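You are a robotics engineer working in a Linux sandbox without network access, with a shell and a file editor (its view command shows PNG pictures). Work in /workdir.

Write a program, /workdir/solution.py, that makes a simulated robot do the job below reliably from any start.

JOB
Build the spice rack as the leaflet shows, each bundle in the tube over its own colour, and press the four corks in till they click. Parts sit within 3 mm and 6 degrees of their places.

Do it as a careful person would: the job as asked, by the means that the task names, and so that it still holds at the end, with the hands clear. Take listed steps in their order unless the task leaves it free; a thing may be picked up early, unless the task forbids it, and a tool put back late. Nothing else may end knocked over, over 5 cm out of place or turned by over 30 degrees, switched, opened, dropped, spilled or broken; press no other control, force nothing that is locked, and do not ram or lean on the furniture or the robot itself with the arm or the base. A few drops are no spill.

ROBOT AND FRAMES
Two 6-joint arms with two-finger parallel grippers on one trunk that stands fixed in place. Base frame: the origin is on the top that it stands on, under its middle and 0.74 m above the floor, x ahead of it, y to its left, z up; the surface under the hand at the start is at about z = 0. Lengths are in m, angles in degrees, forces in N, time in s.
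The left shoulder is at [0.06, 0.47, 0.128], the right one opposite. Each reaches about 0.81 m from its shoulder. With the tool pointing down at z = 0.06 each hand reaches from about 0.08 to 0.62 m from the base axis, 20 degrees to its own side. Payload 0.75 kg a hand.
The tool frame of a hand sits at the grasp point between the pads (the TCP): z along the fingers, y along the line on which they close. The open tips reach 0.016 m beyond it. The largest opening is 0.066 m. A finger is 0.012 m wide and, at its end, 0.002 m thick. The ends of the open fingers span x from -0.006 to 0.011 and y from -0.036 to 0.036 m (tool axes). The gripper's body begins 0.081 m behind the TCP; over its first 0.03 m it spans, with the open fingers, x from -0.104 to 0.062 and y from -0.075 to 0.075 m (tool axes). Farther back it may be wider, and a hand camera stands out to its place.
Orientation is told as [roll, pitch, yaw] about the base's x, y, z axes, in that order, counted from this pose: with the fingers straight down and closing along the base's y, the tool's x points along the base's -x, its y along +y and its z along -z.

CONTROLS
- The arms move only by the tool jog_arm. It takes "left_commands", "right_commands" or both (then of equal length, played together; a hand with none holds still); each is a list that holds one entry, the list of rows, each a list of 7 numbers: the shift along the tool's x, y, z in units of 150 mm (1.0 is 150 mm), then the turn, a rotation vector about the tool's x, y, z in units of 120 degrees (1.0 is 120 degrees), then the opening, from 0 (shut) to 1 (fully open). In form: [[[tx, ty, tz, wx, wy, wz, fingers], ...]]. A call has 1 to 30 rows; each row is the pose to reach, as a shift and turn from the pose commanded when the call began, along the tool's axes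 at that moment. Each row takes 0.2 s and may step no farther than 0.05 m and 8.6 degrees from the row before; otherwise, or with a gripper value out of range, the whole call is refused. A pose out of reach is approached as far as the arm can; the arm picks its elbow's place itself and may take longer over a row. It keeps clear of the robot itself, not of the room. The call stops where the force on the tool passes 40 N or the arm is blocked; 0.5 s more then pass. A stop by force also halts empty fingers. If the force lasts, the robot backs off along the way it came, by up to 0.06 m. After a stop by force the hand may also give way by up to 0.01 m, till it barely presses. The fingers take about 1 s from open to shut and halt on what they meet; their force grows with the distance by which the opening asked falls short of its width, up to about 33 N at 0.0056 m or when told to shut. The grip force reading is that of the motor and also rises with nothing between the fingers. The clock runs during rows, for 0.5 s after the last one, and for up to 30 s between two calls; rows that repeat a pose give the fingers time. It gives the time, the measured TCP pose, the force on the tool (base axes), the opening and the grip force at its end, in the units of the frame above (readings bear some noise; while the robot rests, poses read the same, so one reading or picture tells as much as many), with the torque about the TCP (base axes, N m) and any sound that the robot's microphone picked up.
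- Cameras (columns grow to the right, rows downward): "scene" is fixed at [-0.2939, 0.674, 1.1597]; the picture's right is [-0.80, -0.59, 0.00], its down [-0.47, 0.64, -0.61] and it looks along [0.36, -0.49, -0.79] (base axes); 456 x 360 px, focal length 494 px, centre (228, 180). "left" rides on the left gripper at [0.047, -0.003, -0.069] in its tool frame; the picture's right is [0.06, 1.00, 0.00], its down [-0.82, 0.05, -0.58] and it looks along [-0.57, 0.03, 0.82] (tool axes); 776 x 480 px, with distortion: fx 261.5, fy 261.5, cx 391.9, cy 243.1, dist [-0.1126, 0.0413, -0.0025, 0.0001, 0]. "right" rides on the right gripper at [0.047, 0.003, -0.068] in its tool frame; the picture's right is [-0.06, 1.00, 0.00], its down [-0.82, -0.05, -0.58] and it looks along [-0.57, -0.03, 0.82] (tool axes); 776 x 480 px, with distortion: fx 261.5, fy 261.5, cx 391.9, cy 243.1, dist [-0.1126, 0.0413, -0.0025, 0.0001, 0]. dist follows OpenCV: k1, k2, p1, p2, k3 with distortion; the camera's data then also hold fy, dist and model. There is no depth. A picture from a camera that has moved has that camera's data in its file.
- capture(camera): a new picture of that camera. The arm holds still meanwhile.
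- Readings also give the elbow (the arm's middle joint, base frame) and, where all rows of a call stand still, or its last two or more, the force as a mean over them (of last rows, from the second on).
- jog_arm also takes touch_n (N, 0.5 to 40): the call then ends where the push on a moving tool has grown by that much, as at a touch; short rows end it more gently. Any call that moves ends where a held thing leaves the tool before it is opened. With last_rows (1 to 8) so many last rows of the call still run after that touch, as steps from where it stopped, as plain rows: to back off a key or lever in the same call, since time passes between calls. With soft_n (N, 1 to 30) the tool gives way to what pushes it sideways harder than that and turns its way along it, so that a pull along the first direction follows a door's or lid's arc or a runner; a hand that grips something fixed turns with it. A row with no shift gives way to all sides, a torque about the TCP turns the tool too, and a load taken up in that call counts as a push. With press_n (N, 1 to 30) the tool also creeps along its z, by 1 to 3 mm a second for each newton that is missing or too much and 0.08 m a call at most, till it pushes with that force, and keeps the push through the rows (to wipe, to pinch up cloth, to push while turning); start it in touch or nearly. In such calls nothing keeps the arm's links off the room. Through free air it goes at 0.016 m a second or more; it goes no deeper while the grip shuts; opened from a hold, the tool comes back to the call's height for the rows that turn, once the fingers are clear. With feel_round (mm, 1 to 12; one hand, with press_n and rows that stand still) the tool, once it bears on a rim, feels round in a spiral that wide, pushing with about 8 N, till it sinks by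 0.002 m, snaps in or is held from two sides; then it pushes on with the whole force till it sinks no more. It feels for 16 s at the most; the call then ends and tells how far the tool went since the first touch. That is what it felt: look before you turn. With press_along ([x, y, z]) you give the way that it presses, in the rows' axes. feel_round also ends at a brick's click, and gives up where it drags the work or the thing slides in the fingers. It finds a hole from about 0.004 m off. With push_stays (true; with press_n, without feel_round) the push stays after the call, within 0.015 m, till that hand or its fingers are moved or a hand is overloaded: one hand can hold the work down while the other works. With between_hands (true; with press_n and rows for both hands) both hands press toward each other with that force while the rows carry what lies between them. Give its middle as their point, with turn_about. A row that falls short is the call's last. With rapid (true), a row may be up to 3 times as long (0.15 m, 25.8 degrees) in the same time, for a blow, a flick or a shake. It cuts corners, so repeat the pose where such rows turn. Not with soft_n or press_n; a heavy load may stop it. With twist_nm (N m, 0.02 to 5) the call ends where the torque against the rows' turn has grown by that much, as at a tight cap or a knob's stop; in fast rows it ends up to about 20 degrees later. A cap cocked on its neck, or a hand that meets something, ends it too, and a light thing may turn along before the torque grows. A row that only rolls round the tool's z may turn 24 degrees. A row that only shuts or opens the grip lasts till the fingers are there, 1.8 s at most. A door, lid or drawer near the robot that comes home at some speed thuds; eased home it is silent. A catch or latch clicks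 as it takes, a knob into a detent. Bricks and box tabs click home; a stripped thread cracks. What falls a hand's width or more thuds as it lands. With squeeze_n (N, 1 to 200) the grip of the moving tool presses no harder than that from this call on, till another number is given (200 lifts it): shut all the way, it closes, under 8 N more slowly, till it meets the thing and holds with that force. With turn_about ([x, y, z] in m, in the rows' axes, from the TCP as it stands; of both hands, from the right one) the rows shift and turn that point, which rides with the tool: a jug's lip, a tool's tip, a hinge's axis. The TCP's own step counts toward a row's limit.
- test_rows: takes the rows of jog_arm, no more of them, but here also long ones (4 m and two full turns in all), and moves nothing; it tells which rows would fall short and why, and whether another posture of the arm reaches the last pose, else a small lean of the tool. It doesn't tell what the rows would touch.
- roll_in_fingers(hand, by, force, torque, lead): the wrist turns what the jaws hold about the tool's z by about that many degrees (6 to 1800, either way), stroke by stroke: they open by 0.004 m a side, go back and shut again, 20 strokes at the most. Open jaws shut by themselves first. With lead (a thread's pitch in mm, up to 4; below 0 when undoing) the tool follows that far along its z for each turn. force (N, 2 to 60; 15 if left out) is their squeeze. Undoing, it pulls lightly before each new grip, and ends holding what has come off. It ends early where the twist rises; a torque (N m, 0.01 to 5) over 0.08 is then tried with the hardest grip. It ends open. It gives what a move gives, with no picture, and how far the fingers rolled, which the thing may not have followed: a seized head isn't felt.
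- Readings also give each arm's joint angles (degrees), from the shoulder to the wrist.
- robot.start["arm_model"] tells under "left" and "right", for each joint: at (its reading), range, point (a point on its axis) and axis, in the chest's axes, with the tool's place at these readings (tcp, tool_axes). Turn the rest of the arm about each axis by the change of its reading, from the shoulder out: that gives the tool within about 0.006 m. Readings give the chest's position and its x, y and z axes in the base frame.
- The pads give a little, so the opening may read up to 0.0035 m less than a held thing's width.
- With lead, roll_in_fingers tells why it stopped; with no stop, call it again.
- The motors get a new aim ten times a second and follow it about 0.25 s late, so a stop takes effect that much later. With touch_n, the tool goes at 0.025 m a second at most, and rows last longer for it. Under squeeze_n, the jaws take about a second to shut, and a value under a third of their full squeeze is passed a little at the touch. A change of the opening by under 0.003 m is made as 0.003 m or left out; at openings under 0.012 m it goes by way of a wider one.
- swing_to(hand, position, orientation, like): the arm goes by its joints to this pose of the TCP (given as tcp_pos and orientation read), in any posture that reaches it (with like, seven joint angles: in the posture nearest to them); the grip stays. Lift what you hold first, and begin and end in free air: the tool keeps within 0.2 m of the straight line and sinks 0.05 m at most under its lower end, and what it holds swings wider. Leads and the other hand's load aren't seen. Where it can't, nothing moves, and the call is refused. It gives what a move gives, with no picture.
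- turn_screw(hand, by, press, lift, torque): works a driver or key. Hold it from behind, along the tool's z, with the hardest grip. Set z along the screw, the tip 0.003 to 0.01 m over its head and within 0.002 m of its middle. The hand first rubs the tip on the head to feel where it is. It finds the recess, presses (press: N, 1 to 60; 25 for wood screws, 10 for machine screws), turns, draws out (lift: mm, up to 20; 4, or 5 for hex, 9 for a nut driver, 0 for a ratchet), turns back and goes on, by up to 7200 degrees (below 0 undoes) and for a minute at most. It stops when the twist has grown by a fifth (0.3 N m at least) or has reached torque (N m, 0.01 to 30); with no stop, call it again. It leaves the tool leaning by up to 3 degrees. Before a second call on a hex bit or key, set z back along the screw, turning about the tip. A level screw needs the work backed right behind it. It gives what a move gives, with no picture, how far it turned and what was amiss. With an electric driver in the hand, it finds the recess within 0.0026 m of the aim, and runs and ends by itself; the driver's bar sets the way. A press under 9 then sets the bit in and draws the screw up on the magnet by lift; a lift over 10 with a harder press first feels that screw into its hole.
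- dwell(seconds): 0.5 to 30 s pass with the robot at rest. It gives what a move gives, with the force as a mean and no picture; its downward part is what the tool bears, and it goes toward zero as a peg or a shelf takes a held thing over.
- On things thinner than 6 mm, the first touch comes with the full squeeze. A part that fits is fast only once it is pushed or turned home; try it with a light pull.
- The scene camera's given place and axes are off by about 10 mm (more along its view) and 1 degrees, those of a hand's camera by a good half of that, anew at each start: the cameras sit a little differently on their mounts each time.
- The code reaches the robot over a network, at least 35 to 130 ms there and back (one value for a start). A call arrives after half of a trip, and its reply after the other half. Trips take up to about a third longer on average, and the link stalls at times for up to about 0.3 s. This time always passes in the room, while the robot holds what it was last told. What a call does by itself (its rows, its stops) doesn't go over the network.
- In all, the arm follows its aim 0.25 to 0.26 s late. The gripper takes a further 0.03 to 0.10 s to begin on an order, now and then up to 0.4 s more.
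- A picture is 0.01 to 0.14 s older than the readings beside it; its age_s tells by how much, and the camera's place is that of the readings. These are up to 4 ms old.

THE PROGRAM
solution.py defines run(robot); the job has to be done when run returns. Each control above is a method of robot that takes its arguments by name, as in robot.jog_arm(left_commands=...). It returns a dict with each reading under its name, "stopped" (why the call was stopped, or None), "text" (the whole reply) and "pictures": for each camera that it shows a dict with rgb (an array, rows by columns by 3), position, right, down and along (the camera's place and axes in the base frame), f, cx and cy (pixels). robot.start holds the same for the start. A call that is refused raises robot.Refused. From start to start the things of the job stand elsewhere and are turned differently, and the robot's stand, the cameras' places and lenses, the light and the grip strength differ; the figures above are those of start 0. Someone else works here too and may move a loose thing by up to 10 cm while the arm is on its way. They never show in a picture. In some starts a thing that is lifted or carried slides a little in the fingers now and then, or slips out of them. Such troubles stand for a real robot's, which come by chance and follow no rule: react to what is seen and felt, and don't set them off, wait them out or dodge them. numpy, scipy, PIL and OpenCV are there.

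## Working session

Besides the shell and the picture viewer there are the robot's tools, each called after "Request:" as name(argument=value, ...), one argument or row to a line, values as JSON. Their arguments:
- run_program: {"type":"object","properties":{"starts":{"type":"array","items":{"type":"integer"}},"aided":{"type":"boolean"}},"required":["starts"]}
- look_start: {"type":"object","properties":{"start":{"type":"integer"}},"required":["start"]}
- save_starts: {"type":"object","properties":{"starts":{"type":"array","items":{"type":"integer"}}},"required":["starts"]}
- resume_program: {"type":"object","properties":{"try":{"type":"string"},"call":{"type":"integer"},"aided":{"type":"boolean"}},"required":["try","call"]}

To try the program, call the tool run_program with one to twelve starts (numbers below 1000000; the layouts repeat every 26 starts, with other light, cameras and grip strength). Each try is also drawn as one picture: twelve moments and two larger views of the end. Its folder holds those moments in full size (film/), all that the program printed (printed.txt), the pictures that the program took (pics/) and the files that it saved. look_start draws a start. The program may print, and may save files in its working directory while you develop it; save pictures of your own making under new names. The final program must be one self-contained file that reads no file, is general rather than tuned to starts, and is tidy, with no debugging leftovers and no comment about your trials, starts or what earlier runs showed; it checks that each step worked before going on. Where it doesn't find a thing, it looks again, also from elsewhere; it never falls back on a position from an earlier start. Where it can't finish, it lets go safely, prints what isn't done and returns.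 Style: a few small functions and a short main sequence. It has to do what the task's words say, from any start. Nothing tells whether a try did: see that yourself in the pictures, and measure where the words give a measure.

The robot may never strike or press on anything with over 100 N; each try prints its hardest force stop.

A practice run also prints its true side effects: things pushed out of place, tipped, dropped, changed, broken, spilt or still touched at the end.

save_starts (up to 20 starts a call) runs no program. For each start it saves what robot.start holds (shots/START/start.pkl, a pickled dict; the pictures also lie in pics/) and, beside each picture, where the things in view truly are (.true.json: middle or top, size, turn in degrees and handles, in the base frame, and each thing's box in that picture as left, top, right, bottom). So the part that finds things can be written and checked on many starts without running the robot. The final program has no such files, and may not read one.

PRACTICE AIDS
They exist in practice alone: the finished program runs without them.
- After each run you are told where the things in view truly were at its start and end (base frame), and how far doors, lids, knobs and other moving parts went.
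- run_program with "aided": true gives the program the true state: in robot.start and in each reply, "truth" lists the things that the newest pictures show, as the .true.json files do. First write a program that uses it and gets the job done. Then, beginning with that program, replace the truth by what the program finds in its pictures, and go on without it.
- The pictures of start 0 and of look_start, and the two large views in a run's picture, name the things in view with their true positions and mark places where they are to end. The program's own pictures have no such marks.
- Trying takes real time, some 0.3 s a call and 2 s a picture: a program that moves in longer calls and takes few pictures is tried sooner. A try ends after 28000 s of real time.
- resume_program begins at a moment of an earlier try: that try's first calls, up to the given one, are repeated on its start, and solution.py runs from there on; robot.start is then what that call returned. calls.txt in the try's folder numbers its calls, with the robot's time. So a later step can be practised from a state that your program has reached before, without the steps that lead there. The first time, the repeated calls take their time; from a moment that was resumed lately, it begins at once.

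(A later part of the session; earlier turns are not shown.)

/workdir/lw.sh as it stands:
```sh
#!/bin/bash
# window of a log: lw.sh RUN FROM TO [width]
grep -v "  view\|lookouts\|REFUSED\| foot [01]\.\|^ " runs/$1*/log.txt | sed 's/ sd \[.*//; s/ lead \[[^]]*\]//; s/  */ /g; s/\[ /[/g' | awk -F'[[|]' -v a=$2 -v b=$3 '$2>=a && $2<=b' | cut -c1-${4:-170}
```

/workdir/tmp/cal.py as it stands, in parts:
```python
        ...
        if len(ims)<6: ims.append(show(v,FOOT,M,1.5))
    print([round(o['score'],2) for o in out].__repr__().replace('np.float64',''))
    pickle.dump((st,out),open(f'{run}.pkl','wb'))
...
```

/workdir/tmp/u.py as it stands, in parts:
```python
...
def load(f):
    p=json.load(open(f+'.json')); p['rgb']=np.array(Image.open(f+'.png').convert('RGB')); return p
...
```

```bash
cd /workdir/tmp; (ls -d ../runs/04[4579]_* | xargs -n1 basename | while read r; do [ -f sv_$r.pkl ] || echo $r; done | OMP_NUM_THREADS=1 OPENBLAS_NUM_THREADS=1 timeout 570 xargs -P 2 -n1 python sv.py 2>&1 | tail); cat > svs.py <<'E'
import glob,pickle,numpy as np,collections
R=[r for f in glob.glob('sv_*.pkl') for r in pickle.load(open(f,'rb'))]
for k in dict.fromkeys(r[3] for r in R):
    T=collections.defaultdict(list)
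    for r in R:
        if r[3]==k and r[2]==0: T[r[0],r[1],r[8]].append(r)
    T=[max(v,key=lambda r:r[5]) for v in T.values()]
    m=np.sort([r[4] for r in T]); s=np.sort([r[5] for r in T])
    print(k,len(T),'match',m[:5].round(2),np.median(m).round(2),'score',s[:5].round(2),np.median(s).round(2))
    F=[r for r in R if r[3]==k and r[2]==1]
    for key in (4,5):
        print('   false',[(r[0][2:3]+r[0][-2:],round(r[4],2),round(float(r[5]),2),tuple(int(x) for x in r[6][:2])) for r in sorted(F,key=lambda r:-r[key])[:5]])
E
python svs.py | sed 's/np.float64//g'
```

```text
rail 45 match [0.48 0.52 0.53 0.54 0.58] 0.67 score [0.55 0.62 0.66 0.67 0.68] 0.82
   false [('957', (0.07), 0.05, (161, -375)), ('957', (0.07), 0.04, (285, -469)), ('957', (0.06), 0.04, (295, -478)), ('957', (0.06), 0.06, (294, -478))]
   false [('957', (0.06), 0.06, (294, -478)), ('957', (0.07), 0.05, (161, -375)), ('957', (0.07), 0.04, (285, -469)), ('957', (0.06), 0.04, (295, -478))]
post 84 match [0.49 0.52 0.53 0.55 0.56] 0.68 score [0.49 0.54 0.6  0.63 0.66] 0.88
   false [('957', (0.36), 0.95, (236, -408)), ('957', (0.34), 0.67, (237, -409)), ('957', (0.33), 0.95, (236, -408)), ('515', (0.06), 0.02, (125, 587)), ('730', (0.06), 0.01, (115, 590))]
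   false [('957', (0.33), 0.95, (236, -408)), ('957', (0.36), 0.95, (236, -408)), ('957', (0.34), 0.67, (237, -409)), ('515', (0.06), 0.02, (125, 587)), ('730', (0.06), 0.01, (115, 590))]
cork 214 match [0.55 0.57 0.58 0.58 0.59] 0.79 score [0.55 0.57 0.57 0.58 0.59] 0.86
   false [('957', (0.08), 0.19, (203, -391)), ('957', (0.08), 0.16, (207, -388)), ('957', (0.07), 0.2, (205, -389)), ('957', (0.07), 0.13, (209, -386)), ('957', (0.07), 0.19, (203, -392))]
   false [('957', (0.07), 0.38, (247, -421)), ('957', (0.06), 0.25, (260, -434)), ('957', (0.07), 0.25, (261, -434)), ('957', (0.06), 0.22, (264, -427)), ('957', (0.06), 0.22, (205, -390))]
vanilla bundle 50 match [0.44 0.47 0.48 0.49 0.5 ] 0.59 score [0.49 0.55 0.58 0.59 0.63] 0.81
   false [('725', (0.37), 0.19, (123, 469)), ('728', (0.35), 0.09, (116, 445)), ('968', (0.34), 0.17, (125, 465)), ('960', (0.33), 0.07, (111, 550)), ('519', (0.33), 0.07, (122, 447))]
   false [('4t5', (0.2), 0.86, (695, 301)), ('727', (0.2), 0.81, (694, 451)), ('953', (0.19), 0.73, (695, 279)), ('953', (0.22), 0.72, (694, 274)), ('738', (0.21), 0.38, (155, 449))]
cinnamon bundle 50 match [0.49 0.5  0.53 0.54 0.54] 0.58 score [0.51 0.53 0.54 0.57 0.59] 0.84
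   false [('957', (0.27), 0.25, (251, -419)), ('957', (0.27), 0.26, (221, -397)), ('957', (0.25), 0.24, (251, -419)), ('957', (0.25), 0.26, (222, -397)), ('957', (0.25), 0.31, (252, -419))]
   false [('957', (0.25), 0.37, (222, -397)), ('957', (0.25), 0.31, (252, -419)), ('957', (0.25), 0.26, (222, -397)), ('957', (0.27), 0.26, (221, -397)), ('957', (0.27), 0.25, (251, -419))]
lemongrass bundle 51 match [0.53 0.54 0.54 0.56 0.57] 0.63 score [0.4  0.42 0.44 0.47 0.48] 0.65
   false [('728', (0.07), 0.0, (442, -148)), ('960', (0.07), 0.03, (435, -247)), ('514', (0.07), 0.01, (436, -143)), ('519', (0.06), 0.02, (440, -189)), ('732', (0.06), 0.0, (440, -262))]
   false [('960', (0.07), 0.03, (435, -247)), ('519', (0.06), 0.02, (440, -189)), ('514', (0.07), 0.01, (436, -143)), ('732', (0.06), 0.0, (440, -262)), ('728', (0.07), 0.0, (442, -148))]
vetiver bundle 51 match [0.63 0.64 0.65 0.67 0.68] 0.73 score [0.49 0.5  0.53 0.55 0.55] 0.65
   false [('957', (0.17), 0.13, (695, 266)), ('957', (0.15), 0.1, (695, 254)), ('957', (0.15), 0.09, (695, 300)), ('953', (0.15), 0.09, (695, 276)), ('953', (0.15), 0.09, (695, 270))]
   false [('953', (0.13), 0.18, (694, -258)), ('957', (0.12), 0.17, (694, 452)), ('953', (0.13), 0.17, (694, -258)), ('957', (0.12), 0.16, (694, 435)), ('953', (0.11), 0.15, (694, -282))]
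tube 190 match [0.14 0.16 0.23 0.23 0.23] 0.34 score [0.08 0.2  0.22 0.22 0.23] 0.62
   false [('732', (0.3), 0.52, (279, -330)), ('963', (0.18), 0.22, (503, 83)), ('965', (0.16), 0.25, (486, -291)), ('961', (0.15), 0.29, (321, 285)), ('4t7', (0.15), 0.21, (534, -289))]
   false [('732', (0.3), 0.52, (279, -330)), ('961', (0.15), 0.29, (321, 285)), ('966', (0.12), 0.29, (337, 445)), ('957', (0.11), 0.29, (407, -10)), ('965', (0.09), 0.28, (473, 162))]
```

```bash
cd /workdir; for r in 55 60 61 66 67 65; do echo "== $r"; n=$(grep -m1 -n "cannot\|stopped on\|where it stood\|not click" runs/049_start$r/log.txt | cut -d: -f1); head -n $((n+3)) runs/049_start$r/log.txt | tail -n 16 | grep -v "  view\| foot [01]" | sed 's/ sd \[.*//; s/  */ /g; s/\[ /[/g' | cut -c1-210; done
```

```text
== 55
[691|1668] fit#113 cork 0.78 d [0.5 -0.8 1.3] [0. 0.4 0. ] 
[691|1684] plan cork 23 right cost 2.4 open 45 from [544. -349.3 14. ] above [13. 21. 89. 2. 55. -6.] toolz [-0.5 2.5 -9.7] toolx [2. -9.5 -2.6] grip [-2.1 -0. 28.7]
[697|1695] fit#114 cork 0.63 d [0.6 0.4 -0. ] [0. 0. 0.1] 
[699|1696] glide r z58.7 err [-0. 0.3 -0.5] [0.1 -0.1 -0.1] lead [0.1 -0.2 -0.1 0. -0. -0.2] w45.0 
[700|1697] glide r z28.7 err [-0. -0.4 0.6] [-0.2 -0. 0.2] lead [-0. -0.1 0. 0.2 -0.3 -0. ] w45.0 
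[702|1700] glide r z88.7 err [-0.1 -0.2 1.1] [0. 0.1 -0.1] tip [-0.1 -0.2 1.1] z 60.9 lead [0.1 -2.3 -0.7 -0.2 -0. 0.1] w27.4 
[705|1704] glide r z215.9 err [0.2 0.9 0.3] [-0.1 0.1 -0. ] tip [0.2 0.9 0.3] z 187.3 lead [-0.1 -2.9 0.7 0.3 -0.7 -0.3] w27.4 
[705|1704] lookouts
[706|1710] eyes [array([43.6, 150.1, 130.5]), array([-81.6, 151.5, 102.3])]
[710|1719] REFUSED swing_to it found no way there; nothing moved
[712|1721] TROUBLE the left arm was stopped on its way
[712|1721] free_hands
[714|1726] glide r z248.4 err [-0.4 -0.2 -0.4] [-0.2 0.1 0. ] tip [-0.4 -0.3 -0.4] z 219.1 lead [-0. -0.5 -0.5 0.1 -0.1 0.1] w27.4 
[717|1737] glide r z40.8 err [-0.3 0.3 -0.5] [-0.1 0. 0.1] tip [-0.3 0.3 -0.5] z 11.5 lead [-0.2 -0.2 -0. 0.3 -0.2 -0.2] w27.4 
== 60
[202|542] glide l z18.4 err [0.5 -1.2 -0.5] [-0.1 -0. 0. ] lead [0.1 -0.3 0.4 0.3 -0.2 -0.1] w36.9 
[204|546] glide l z78.4 err [-1.2 1.4 -2.3] [0.2 0.2 -0.1] tip [-1.2 1.4 -2.2] z 69.3 lead [0.1 -2.1 -1.1 -0. 0.6 0.2] w18.6 
[205|548] REFUSED swing_to it found no way there; nothing moved
[206|550] REFUSED swing_to it found no way there; nothing moved
[210|556] glide l z118.1 err [0.3 0. 0. ] [-0.1 -0.3 -0.2] tip [0.7 -0.1 0. ] z 47.0 lead [-0. -0.2 0. -0.3 -0. -0. ] w18.6 
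[210|556] lookouts
[212|564] eyes [array([-78.3, -148.8, 156.7]), array([88.4, -149.1, 158.6])]
[217|572] fit#16 post 0.31 d [4.1 11.5 -9.8] [6.9 -2.3 -0.1] 19 18 20 21 22 24 23 21 30 18 31
[217|572] TROUBLE the post cannot be made out in the fingers
[217|572] free_hands
[219|577] glide l z145.2 err [0.3 1. -2.1] [0.2 0.3 0.2] tip [-0.1 1.3 -2.2] z 71.9 lead [-0.1 -2. -0.9 -0.1 0. 0.3] w18.6 
[220|579] REFUSED swing_to it found no way there; nothing moved
== 61
[873|2070] glide l z57.7 err [0.1 -1.1 0.4] [-0.3 -0.1 0. ] lead [0.1 -1.8 0.2 -0. 0.1 -0. ] w44.8 
[874|2071] glide l z27.7 err [-0.5 0.3 -0.3] [-0.1 0.2 -0. ] lead [-0. -0.1 0.1 -0.1 -0.3 -0.1] w44.8 
[876|2075] glide l z87.7 err [-0.7 0.4 -0.1] [0.1 0.1 0.2] tip [-0.7 0.5 -0.1] z 60.4 lead [-0.2 -1.7 -0.8 0. 0.3 0.1] w27.4 
[880|2082] glide l z214.3 err [-0. -0.3 0.1] [-0.1 0. -0.1] tip [-0. -0.4 0.1] z 187.1 lead [-0.1 0. -0. 0.1 -0.3 -0. ] w27.4 
[880|2082] lookouts
[882|2088] eyes [array([-35.5, -129.6, 217.9]), array([64.5, -109.1, 153. ])]
[887|2095] fit#145 cork 0.78 d [0.4 -1. 0.2] [-2. -1.1 0. ] 70 74 71 78
[887|2095] fit#146 tube 0.14 d [0.1 1.1 0.3] [0.2 -0. 0. ] 
[887|2095] TROUBLE the tube is no longer where it stood
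[887|2095] free_hands
[889|2100] glide l z240.7 err [-0.5 0.1 -0.2] [-0.1 0.1 0. ] tip [-0.5 0. -0.2] z 213.3 lead [-0. -1.7 -1. 0.3 0.3 -0.2] w27.4 
[892|2106] glide l z39.1 err [1.3 0.4 -0.1] [0. -0.2 0. ] tip [1.4 0.4 -0.1] z 11.7 lead [0. -0.1 0.2 -0.4 -0.1 0.1] w27.4 
== 66
[777|1888] glide r z57.9 err [0.5 -0.5 -0.8] [-0. 0.2 0.1] lead [0.4 -1.9 0.3 0.3 0.4 0.4] w44.5 
[778|1890] glide r z27.9 err [0.7 0.4 -1.1] [-0.2 0.1 -0. ] lead [0.1 -0.4 0.4 0.3 -0. -0.2] w44.5 
[780|1892] glide r z87.9 err [-0.5 -0.1 0.9] [0.1 -0.3 0. ] tip [-0.4 -0.1 0.9] z 61.8 lead [-0.1 -1.4 -0.7 0. 0.4 0.2] w27.2 
[784|1899] glide r z214.0 err [-0.2 0.2 2.1] [0.3 -0.2 -0. ] tip [-0.1 0.4 2.1] z 189.1 lead [-0.2 -2.4 -0. -0.1 -0.2 0.1] w27.2 
[784|1899] lookouts
[786|1905] eyes [array([122.7, 83.7, 167.8]), array([27.4, 116.7, 188.2])]
[791|1912] fit#132 cork 0.78 d [-2.8 0.2 -1.6] [2. -0.1 0.2] 78
[791|1912] fit#133 tube 0.13 d [-1.2 -0.6 0.4] [-0.1 0.1 0. ] 
[791|1912] TROUBLE the tube is no longer where it stood
[791|1912] free_hands
[793|1917] glide r z247.1 err [-0.2 -0.6 -1.7] [-0.5 0.2 -0. ] tip [-0.2 -0.9 -1.8] z 216.9 lead [-0. -0.4 -0.7 0.1 -0.3 -0.1] w27.2 
[797|1925] glide r z40.5 err [-0.1 0.1 -0.2] [-0. -0.1 -0.2] tip [-0. 0.1 -0.2] z 11.7 lead [-0. 0.2 0. 0.2 0. -0.3] w27.2 
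== 67
[244|620] glide l z137.2 err [1. -0.3 -0.3] [0.1 0. 0.1] tip [0.9 -0.2 -0.3] z 117.0 lead [-0.2 -3.6 1. 0.4 -0.8 -0.4] w45.2 
[245|629] stir [-0.6 0.5 2.3] z 110.6
[246|639] stir [0.1 2. -6.5] z 96.8
[246|639] PECK rail 20 True [0.1 2. -15.5]
[247|640] glide l z110.2 err [0.3 0. 2.5] [-0.1 -0.1 -0.1] tip [0.3 -0.1 2.5] z 92.8 lead [-0.1 -3. 0.5 0.1 -0.6 -0.4] w45.2 
[247|640] LOWER True [0.3 -0.1 0.5]
[253|650] fit#39 rail 0.85 d [0.6 0.4 -1. ] [0.3 -0.1 -0.3] 85
[255|652] glide l z143.2 err [1.3 1.1 -3.2] [0.2 -0. -0. ] lead [-0.3 -0.4 -1.6 0.3 0.7 0.2] w54.1 
[255|652] TROUBLE the left arm cannot reach along there
[255|652] free_hands
[258|659] follow_foot
[262|664] survey
== 65
[963|2237] glide r z207.1 err [1.1 0.7 1. ] [0.1 -0.1 -0.1] lead [-0.1 -2.7 0.5 -0.1 -0.5 0.1] w0.0 
[964|2237] glide r z207.1 err [-0.5 0.6 -0.3] [0.1 -0.1 0. ] lead [0. -2.6 0. 0.2 -0.2 -0.2] w0.0 
[965|2239] glide r z200.1 err [-0.8 1.2 6.1] [0.4 -0.1 0.3] lead [-0.2 -1.9 1. -0. -0.9 -0. ] w0.0 
[966|2243] PUSH r [-0.5 -0.9 -4. ] [-3.88, -6.49, 6.97] tip [-1.6 -1.6 -0.7] 
[967|2247] PUSH r [-0.7 -1.3 -6. ] [6.06, 11.21, 20.64] tip [-1.4 -0.8 -0.5] 
[968|2251] PUSH r [-1. -1.7 -8. ] [2.65, 5.73, 19.53] tip [-1.9 -1.6 -0.4] 
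[969|2255] PUSH r [-1.2 -2.2 -10. ] [7.49, 12.55, 26.37] tip [-1.4 -2.7 -0.1] 
[970|2259] PUSH r [-1.5 -2.6 -12. ] [0.41, 1.43, 25.19] tip [-3.3 -5.1 -1. ] 
[971|2263] jog_arm {} (right hand): the force on the tool passed its limit at 40 N (the reading []
[971|2263] PUSH r [-1.7 -3. -14. ] [9.54, 18.24, 33.97] tip [-2.2 -1. 0.8] 
[972|2267] PUSH r [0. 0. 0.] [-0.15, 0.24, -5.63] tip [-0.7 -0.7 0.8] 
[973|2269] glide r z242.1 err [-1.2 -2.7 8.9] [0.7 -0.2 0. ] lead [-0. 0.7 -0.7 -0.2 -0.1 0.2] w0.0 
[973|2269] press TROUBLE a cork does not click
[973|2269] free_hands
[974|2270] follow_foot
[978|2275] survey
```

```bash
cd /workdir; python - <<'E'
from PIL import Image
L=[('049_start60',16),('049_start61',146),('049_start66',133)]
ims=[Image.open(f'runs/{r}/fit{n:03d}.jpg') for r,n in L]
ims=[i.resize((int(i.width*1.6),int(i.height*1.6)),Image.BICUBIC) for i in ims]
S=Image.new('RGB',(sum(i.width+10 for i in ims),max(i.height for i in ims))); x=0
for i in ims: S.paste(i,(x,0)); x+=i.width+10
S.save('tmp/m.png'); print(S.size)
E
./lw.sh 049_start60 190 204 200; ./lw.sh 049_start65 925 965 150 | grep -v "fit#"; ./lw.sh 049_start65 1005 1080 150 | grep -v "glide"
```

```text
(1687, 556)
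[194|531] fit#12 post 0.89 d [0.1 0.1 -1.4] [-0.1 -0.2 -0. ] 
[194|532] plan post -110 left cost 2.3 open 37 from [343.9 254.4 10.2] above [-48. 11. 106. 14. 70. 57.] toolz [6.8 -6.8 -2.6] toolx [-1.8 1.8 -9.7] grip [-7.9 0. 71.1]
[199|539] fit#13 post 0.93 d [1. 0.1 -0.1] [-0. 0. -0.] 
[201|541] glide l z48.4 err [0.2 -0.8 0.2] [-0.1 -0. -0.1] w36.9 
[202|542] glide l z18.4 err [0.5 -1.2 -0.5] [-0.1 -0. 0. ] w36.9 
[204|546] glide l z78.4 err [-1.2 1.4 -2.3] [0.2 0.2 -0.1] tip [-1.2 1.4 -2.2] z 69.3 w18.6 
[925|2123] glide l z207.2 err [-0.2 0.4 -0.2] [0. -0. -0.] w0.0 
[926|2125] glide l z200.2 err [-0.4 0.7 6.3] [-0.6 -0.4 0. ] w0.0 
[927|2129] PUSH l [0. -0. -4.] [2.79, -5.49, 13.72] tip [0.1 0.7 -1.1] 
[928|2132] PUSH l [0. -0. -6.] [6.08, -11.47, 20.55] tip [-0.2 0.5 -0.4] 
[929|2136] PUSH l [0. -0. -8.] [2.51, -5.33, 20.56] tip [-0.4 1.3 -0.2] 
[930|2140] jog_arm {} ['heard: snap']
[930|2140] PUSH l [0. -0. -10.] [3.16, -5.51, 22.86] tip [-0.7 0.6 -1. ] CLICK
[931|2144] PUSH l [0. 0. 0.] [1.81, -4.5, 3.05] tip [-0.2 -0.3 1.5] CLICK
[932|2147] glide l z242.2 err [0.6 -0.7 -0.3] [-0.1 -0.1 0.3] w0.0 
[932|2147] press
[934|2149] glide l z207.1 err [0.2 0.1 0.5] [0. -0. -0.3] w0.0 
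[935|2152] glide l z200.1 err [0.3 -0.2 6.2] [-0.5 -0.4 0. ] w0.0 
[936|2156] PUSH l [0. -0. -4.] [-4.8, 7.97, 5.4] tip [-1.4 1.5 -1. ] 
[937|2160] PUSH l [0. -0. -6.] [-4.51, 6.58, 10.29] tip [-0.8 0.5 -0.2] 
[938|2163] PUSH l [0. -0. -8.] [-2.25, 3.99, 13.82] tip [-0.3 1.4 -0.5] 
[939|2167] PUSH l [0. -0. -10.] [3.5, -6.11, 23.09] tip [-0.6 0.2 0.1] 
[940|2170] PUSH l [0. -0. -12.] [-1.55, 2.25, 21.51] tip [-1. 1.5 -0.2] 
[941|2174] PUSH l [0. -0. -14.] [6.17, -10.7, 30.84] tip [-0.4 0.7 -0.2] 
[942|2177] PUSH l [0. -0. -16.] [2.73, -5.78, 32.05] tip [-1.1 1.6 -0.2] 
[943|2181] jog_arm {} (left hand): the force on the tool passed its limit at 40 N (the readings []
[943|2181] PUSH l [0. -0. -18.] None tip [-0.9 1.5 1.2] 
[944|2183] PUSH l [0. 0. 0.] [2.62, -3.69, -2.22] tip [-0.2 -0.5 1.5] 
[945|2184] glide l z242.1 err [-1.6 0.4 10. ] [-1.1 -0.4 0. ] w0.0 
[947|2186] glide l z207.8 err [-0.4 0.5 -0.8] [-0.1 0. -0.1] w0.0 
[948|2189] glide l z200.8 err [0. -0.6 4.6] [-0.6 -0.4 -0. ] w0.0 
[949|2192] PUSH l [0.5 -0.9 -4. ] [1.38, -2.43, 12.69] tip [-0.1 -0.1 -0.3] 
[950|2196] PUSH l [0.8 -1.3 -6. ] [4.81, -8.62, 20.95] tip [0.1 -0. -0.7] 
[951|2200] PUSH l [1. -1.7 -8. ] [0.55, -1.38, 18.34] tip [-0.2 -0.4 -0. ] 
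[952|2204] PUSH l [1.3 -2.2 -10. ] [0.67, -0.66, 21.39] tip [-0.2 0.1 -0.3] 
[953|2208] PUSH l [1.5 -2.6 -12. ] [5.89, -11.81, 30.83] tip [-0.3 -1.1 0.1] 
[954|2211] PUSH l [1.8 -3. -14. ] [-1.97, 3.1, 24.52] tip [-0.1 -0.1 -0. ] 
[955|2216] PUSH l [2. -3.5 -16. ] [0.01, -0.11, 28.47] tip [0.1 -1.3 0.2] 
[956|2220] PUSH l [2.3 -3.9 -18. ] [-7.29, 11.28, 24.05] tip [-0.3 -0.8 -0.1] 
[957|2224] PUSH l [2.5 -4.3 -20. ] [-1.87, 3.08, 32.32] tip [-0.6 -1. -0. ] 
[958|2228] PUSH l [0. 0. 0.] [-7.17, 12.24, -7.59] tip [0.4 -0. 3.2] 
[959|2231] glide l z242.8 err [-0.4 -0.4 -1. ] [0.1 0.1 -0.1] w0.0 
[963|2237] glide r z207.1 err [1.1 0.7 1. ] [0.1 -0.1 -0.1] w0.0 
[964|2237] glide r z207.1 err [-0.5 0.6 -0.3] [0.1 -0.1 0. ] w0.0 
[965|2239] glide r z200.1 err [-0.8 1.2 6.1] [0.4 -0.1 0.3] w0.0 
[1035|2333] 
[1035|2333] press
[1040|2346] PUSH r [0. 0. -4.] [-5.64, -10.9, 4.36] tip [-1.2 -1.2 -0.6] 
[1041|2349] PUSH r [0. 0. -6.] [3.94, 6.35, 17.24] tip [-0.1 -0.2 -0.3] 
[1042|2353] PUSH r [0. 0. -8.] [-3.58, -7.29, 13.34] tip [-0.5 -2.2 -0.7] 
[1043|2357] PUSH r [0. 0. -10.] [0.17, 0.2, 19.53] tip [-0.4 -1.2 -0.1] 
[1044|2360] PUSH r [0. 0. -12.] [6.27, 10.93, 28.89] tip [-0.1 -0.8 -0. ] 
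[1045|2364] jog_arm {} ['heard: snap']
[1045|2364] PUSH r [0. 0. -14.] [2.39, 3.12, 28.0] tip [-0.2 -2.8 -0.9] CLICK
[1046|2367] PUSH r [0. 0. 0.] [3.45, 5.24, 3.95] tip [0.5 0.4 1. ] CLICK
[1047|2370] press
[1055|2383] PUSH l [0. -0. -4.] [3.25, -5.3, 14.69] tip [-0.1 -0.2 -0.5] 
[1056|2387] PUSH l [0. -0. -6.] [2.87, -4.63, 18.29] tip [-0.5 0.6 -0.4] 
[1057|2391] jog_arm {} ['heard: snap']
[1057|2391] PUSH l [0. -0. -8.] [4.78, -7.26, 22.19] tip [-0.4 0.6 -0.5] CLICK
[1058|2394] PUSH l [0. 0. 0.] [-1.07, 1.45, -1.22] tip [-0.1 -0. 0.7] CLICK
[1059|2396] press
[1063|2404] PUSH l [0. -0. -4.] [1.15, -1.65, 13.23] tip [-0.4 0.2 -0.5] 
[1064|2408] PUSH l [0. -0. -6.] [7.26, -10.08, 22.65] tip [-0.4 0.5 -0. ] 
[1065|2412] PUSH l [0. -0. -8.] [7.57, -10.09, 24.94] tip [-0.3 0.4 -0.1] 
[1066|2416] PUSH l [0. -0. -10.] [2.51, -3.42, 21.88] tip [-0.2 0.1 -0.1] 
[1067|2419] jog_arm {} ['heard: snap']
[1067|2419] PUSH l [0. -0. -12.] [1.87, -3.33, 23.49] tip [-0.2 0.3 -0.8] CLICK
[1068|2423] PUSH l [0. 0. 0.] [-2.24, 3.63, -3.32] tip [0.2 0.1 0.4] CLICK
[1069|2424] free_hands
```

View /workdir/tmp/m.png

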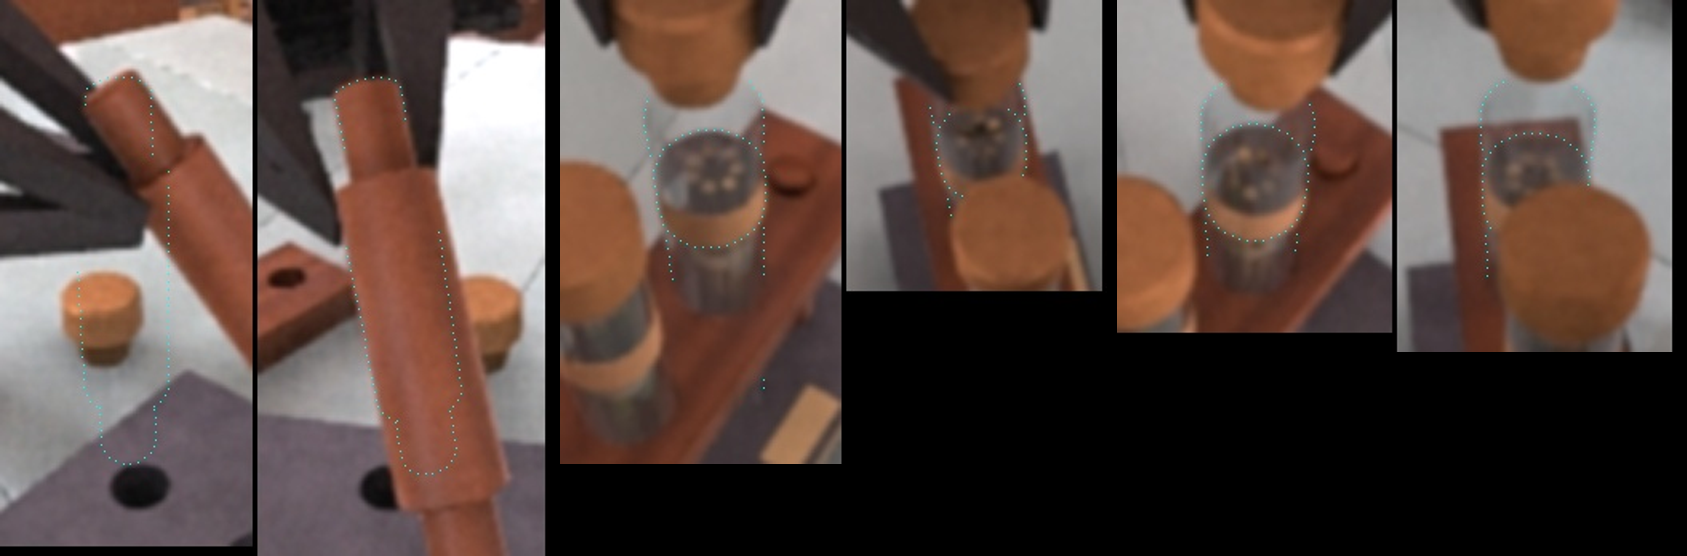

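```bash
cd /workdir; ./lw.sh 049_start55 745 830 170 | grep -v "glide\|fit#"; grep -n REFUSED runs/049_start55/log.txt | cut -c1-40 | tr '\n' ' '; sed -n 704,714p runs/049_start55/calls.txt; cat > solution.py <<'E'
def run(robot):
    print(robot.start['text'][:900])
    robot.capture(camera='scene')
E
```

```text
[757|1785] cork397,-434/1.0 cork382,212/1.0 cork545,-349/1.0
[757|1803] plan cork 23 right cost 2.4 open 45 from [545.1 -349.2 14. ] above [13. 21. 89. 2. 55. -6.] toolz [-0.5 2.5 -9.7] toolx [2. -9.5 -2.6] grip [-2.1 -0. 28.7]
[772|1836] eyes [array([39.9, 164.6, 192. ]), array([-85.2, 86.7, 102.1])]
[781|1858] stir [-0.2 0.4 2.2] z 167.4
[782|1864] PECK dip 10 True [-0.5 0.5 -8. ]
[782|1864] LOWER True [-0.5 0.5 2. ]
[785|1887] TROUBLE the left arm was stopped on its way
[785|1887] free_hands
[799|1923] follow_foot
[802|1930] survey
14:[132|373] REFUSED swing_to it found n 48:[169|455] REFUSED swing_to it found n 130:[271|675] REFUSED swing_to it found  167:[314|764] REFUSED swing_to it found  299:[474|1099] REFUSED swing_to it found 493:[710|1719] REFUSED swing_to it found 545:[850|2019] REFUSED swing_to it found 564:[874|2099] REFUSED swing_to it found 704 1286.7 s swing_to
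705 1288.2 s jog_arm
706 1291.9 s swing_to
707 1293.4 s dwell
708 1293.5 s capture
709 1296.4 s swing_to
710 1298.4 s swing_to
711 1300.0 s swing_to
712 1301.5 s swing_to
713 1304.2 s swing_to
714 1305.6 s jog_arm
```

Request:
resume_program(
  try="049_start55",
  call=712,
)

```text
start 55: the program ran to its end; ended at 1302 s after 1 calls; force stops 0; side effects: rack cork2 is still touched; picture: runs/050_start55/film.png
truly, at the start (base frame, m): basalt foot middle [0.31, 0.018, 0.017], turned -108.0 degrees; rack post middle [0.298, 0.305, 0.011], turned 0.0 degrees; rack post middle [0.275, -0.362, 0.011], turned -91.0 degrees; rack rail middle [0.209, 0.329, 0.008], turned -93.0 degrees; spice tube middle [0.265, -0.28, 0.013], turned 90.0 degrees; spice tube middle [0.265, -0.24, 0.013], turned 90.0 degrees; spice tube middle [0.201, -0.174, 0.013], turned 83.0 degrees; spice tube middle [0.469, -0.279, 0.013], turned 98.0 degrees; vanilla bundle middle [0.249, -0.325, 0.008], turned 88.0 degrees; cinnamon bundle middle [0.421, -0.173, 0.008], turned 102.0 degrees; lemongrass bundle middle [0.435, -0.23, 0.008], turned 90.0 degrees; vetiver bundle middle [0.418, -0.335, 0.008], turned 84.0 degrees; tube cork middle [0.396, -0.433, 0.013], turned 91.0 degrees; tube cork middle [0.543, -0.347, 0.013], turned 114.0 degrees; tube cork middle [0.381, 0.214, 0.013], turned 44.0 degrees; tube cork middle [0.448, -0.078, 0.013], turned 174.0 degrees
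truly, at the end (base frame, m): basalt foot middle [0.31, 0.018, 0.017], turned -108.0 degrees; rack post middle [0.345, 0.123, 0.063], turned 33.0 degrees; rack post middle [0.276, -0.086, 0.063], turned 167.0 degrees; rack rail middle [0.311, 0.019, 0.101], turned 72.0 degrees; spice tube middle [0.318, 0.04, 0.093], turned -140.0 degrees; spice tube middle [0.332, 0.084, 0.093], turned -154.0 degrees; spice tube middle [0.289, -0.047, 0.093], turned -157.0 degrees; spice tube middle [0.303, -0.004, 0.093], turned 86.0 degrees; vanilla bundle middle [0.331, 0.084, 0.085], turned -159.0 degrees; cinnamon bundle middle [0.318, 0.039, 0.085], turned -168.0 degrees; lemongrass bundle middle [0.304, -0.003, 0.085], turned 64.0 degrees; vetiver bundle middle [0.287, -0.047, 0.085], turned -98.0 degrees; tube cork middle [0.396, -0.433, 0.013], turned 91.0 degrees; tube cork middle [0.303, -0.003, 0.203], turned -163.0 degrees; tube cork middle [0.381, 0.214, 0.013], turned 44.0 degrees; tube cork middle [0.289, -0.047, 0.175], turned -119.0 degrees
time_s: 1301.4
left_tcp_pos: [0.1887, 0.3152, 0.4029]
left_orientation: [-99.2, 60.2, 31.7]
left_force: [1.8, -3.0, 8.4]
left_wrist_torque: [0.27, 0.15, 0.06]
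left_width: 0.066
left_grasp_force: 0.0
left_joint angles: [50.6, -74.3, 0.0, 140.6, -0.8, 19.1, 151.2]
left_elbow: [-0.1131, 0.6811, 0.267]
right_tcp_pos: [0.3026, -0.009, 0.2218]
right_orientation: [0.5, -16.9, 105.7]
right_force: [5.3, 9.6, 3.0]
right_wrist_torque: [-0.21, 0.06, -0.02]
right_width: 0.0273
right_grasp_force: 32.9
right_joint angles: [57.4, 25.9, 0.0, 56.2, 12.8, 87.0, -47.9]
right_elbow: [0.1601, -0.3139, 0.3719]
chest position: [-0.0001, -0.0, 0.128]
chest axes: [[1.0, 0.0, 0.0], [0.0, 1.0, 0.0], [0.0, 0.0, 1.0]]
```

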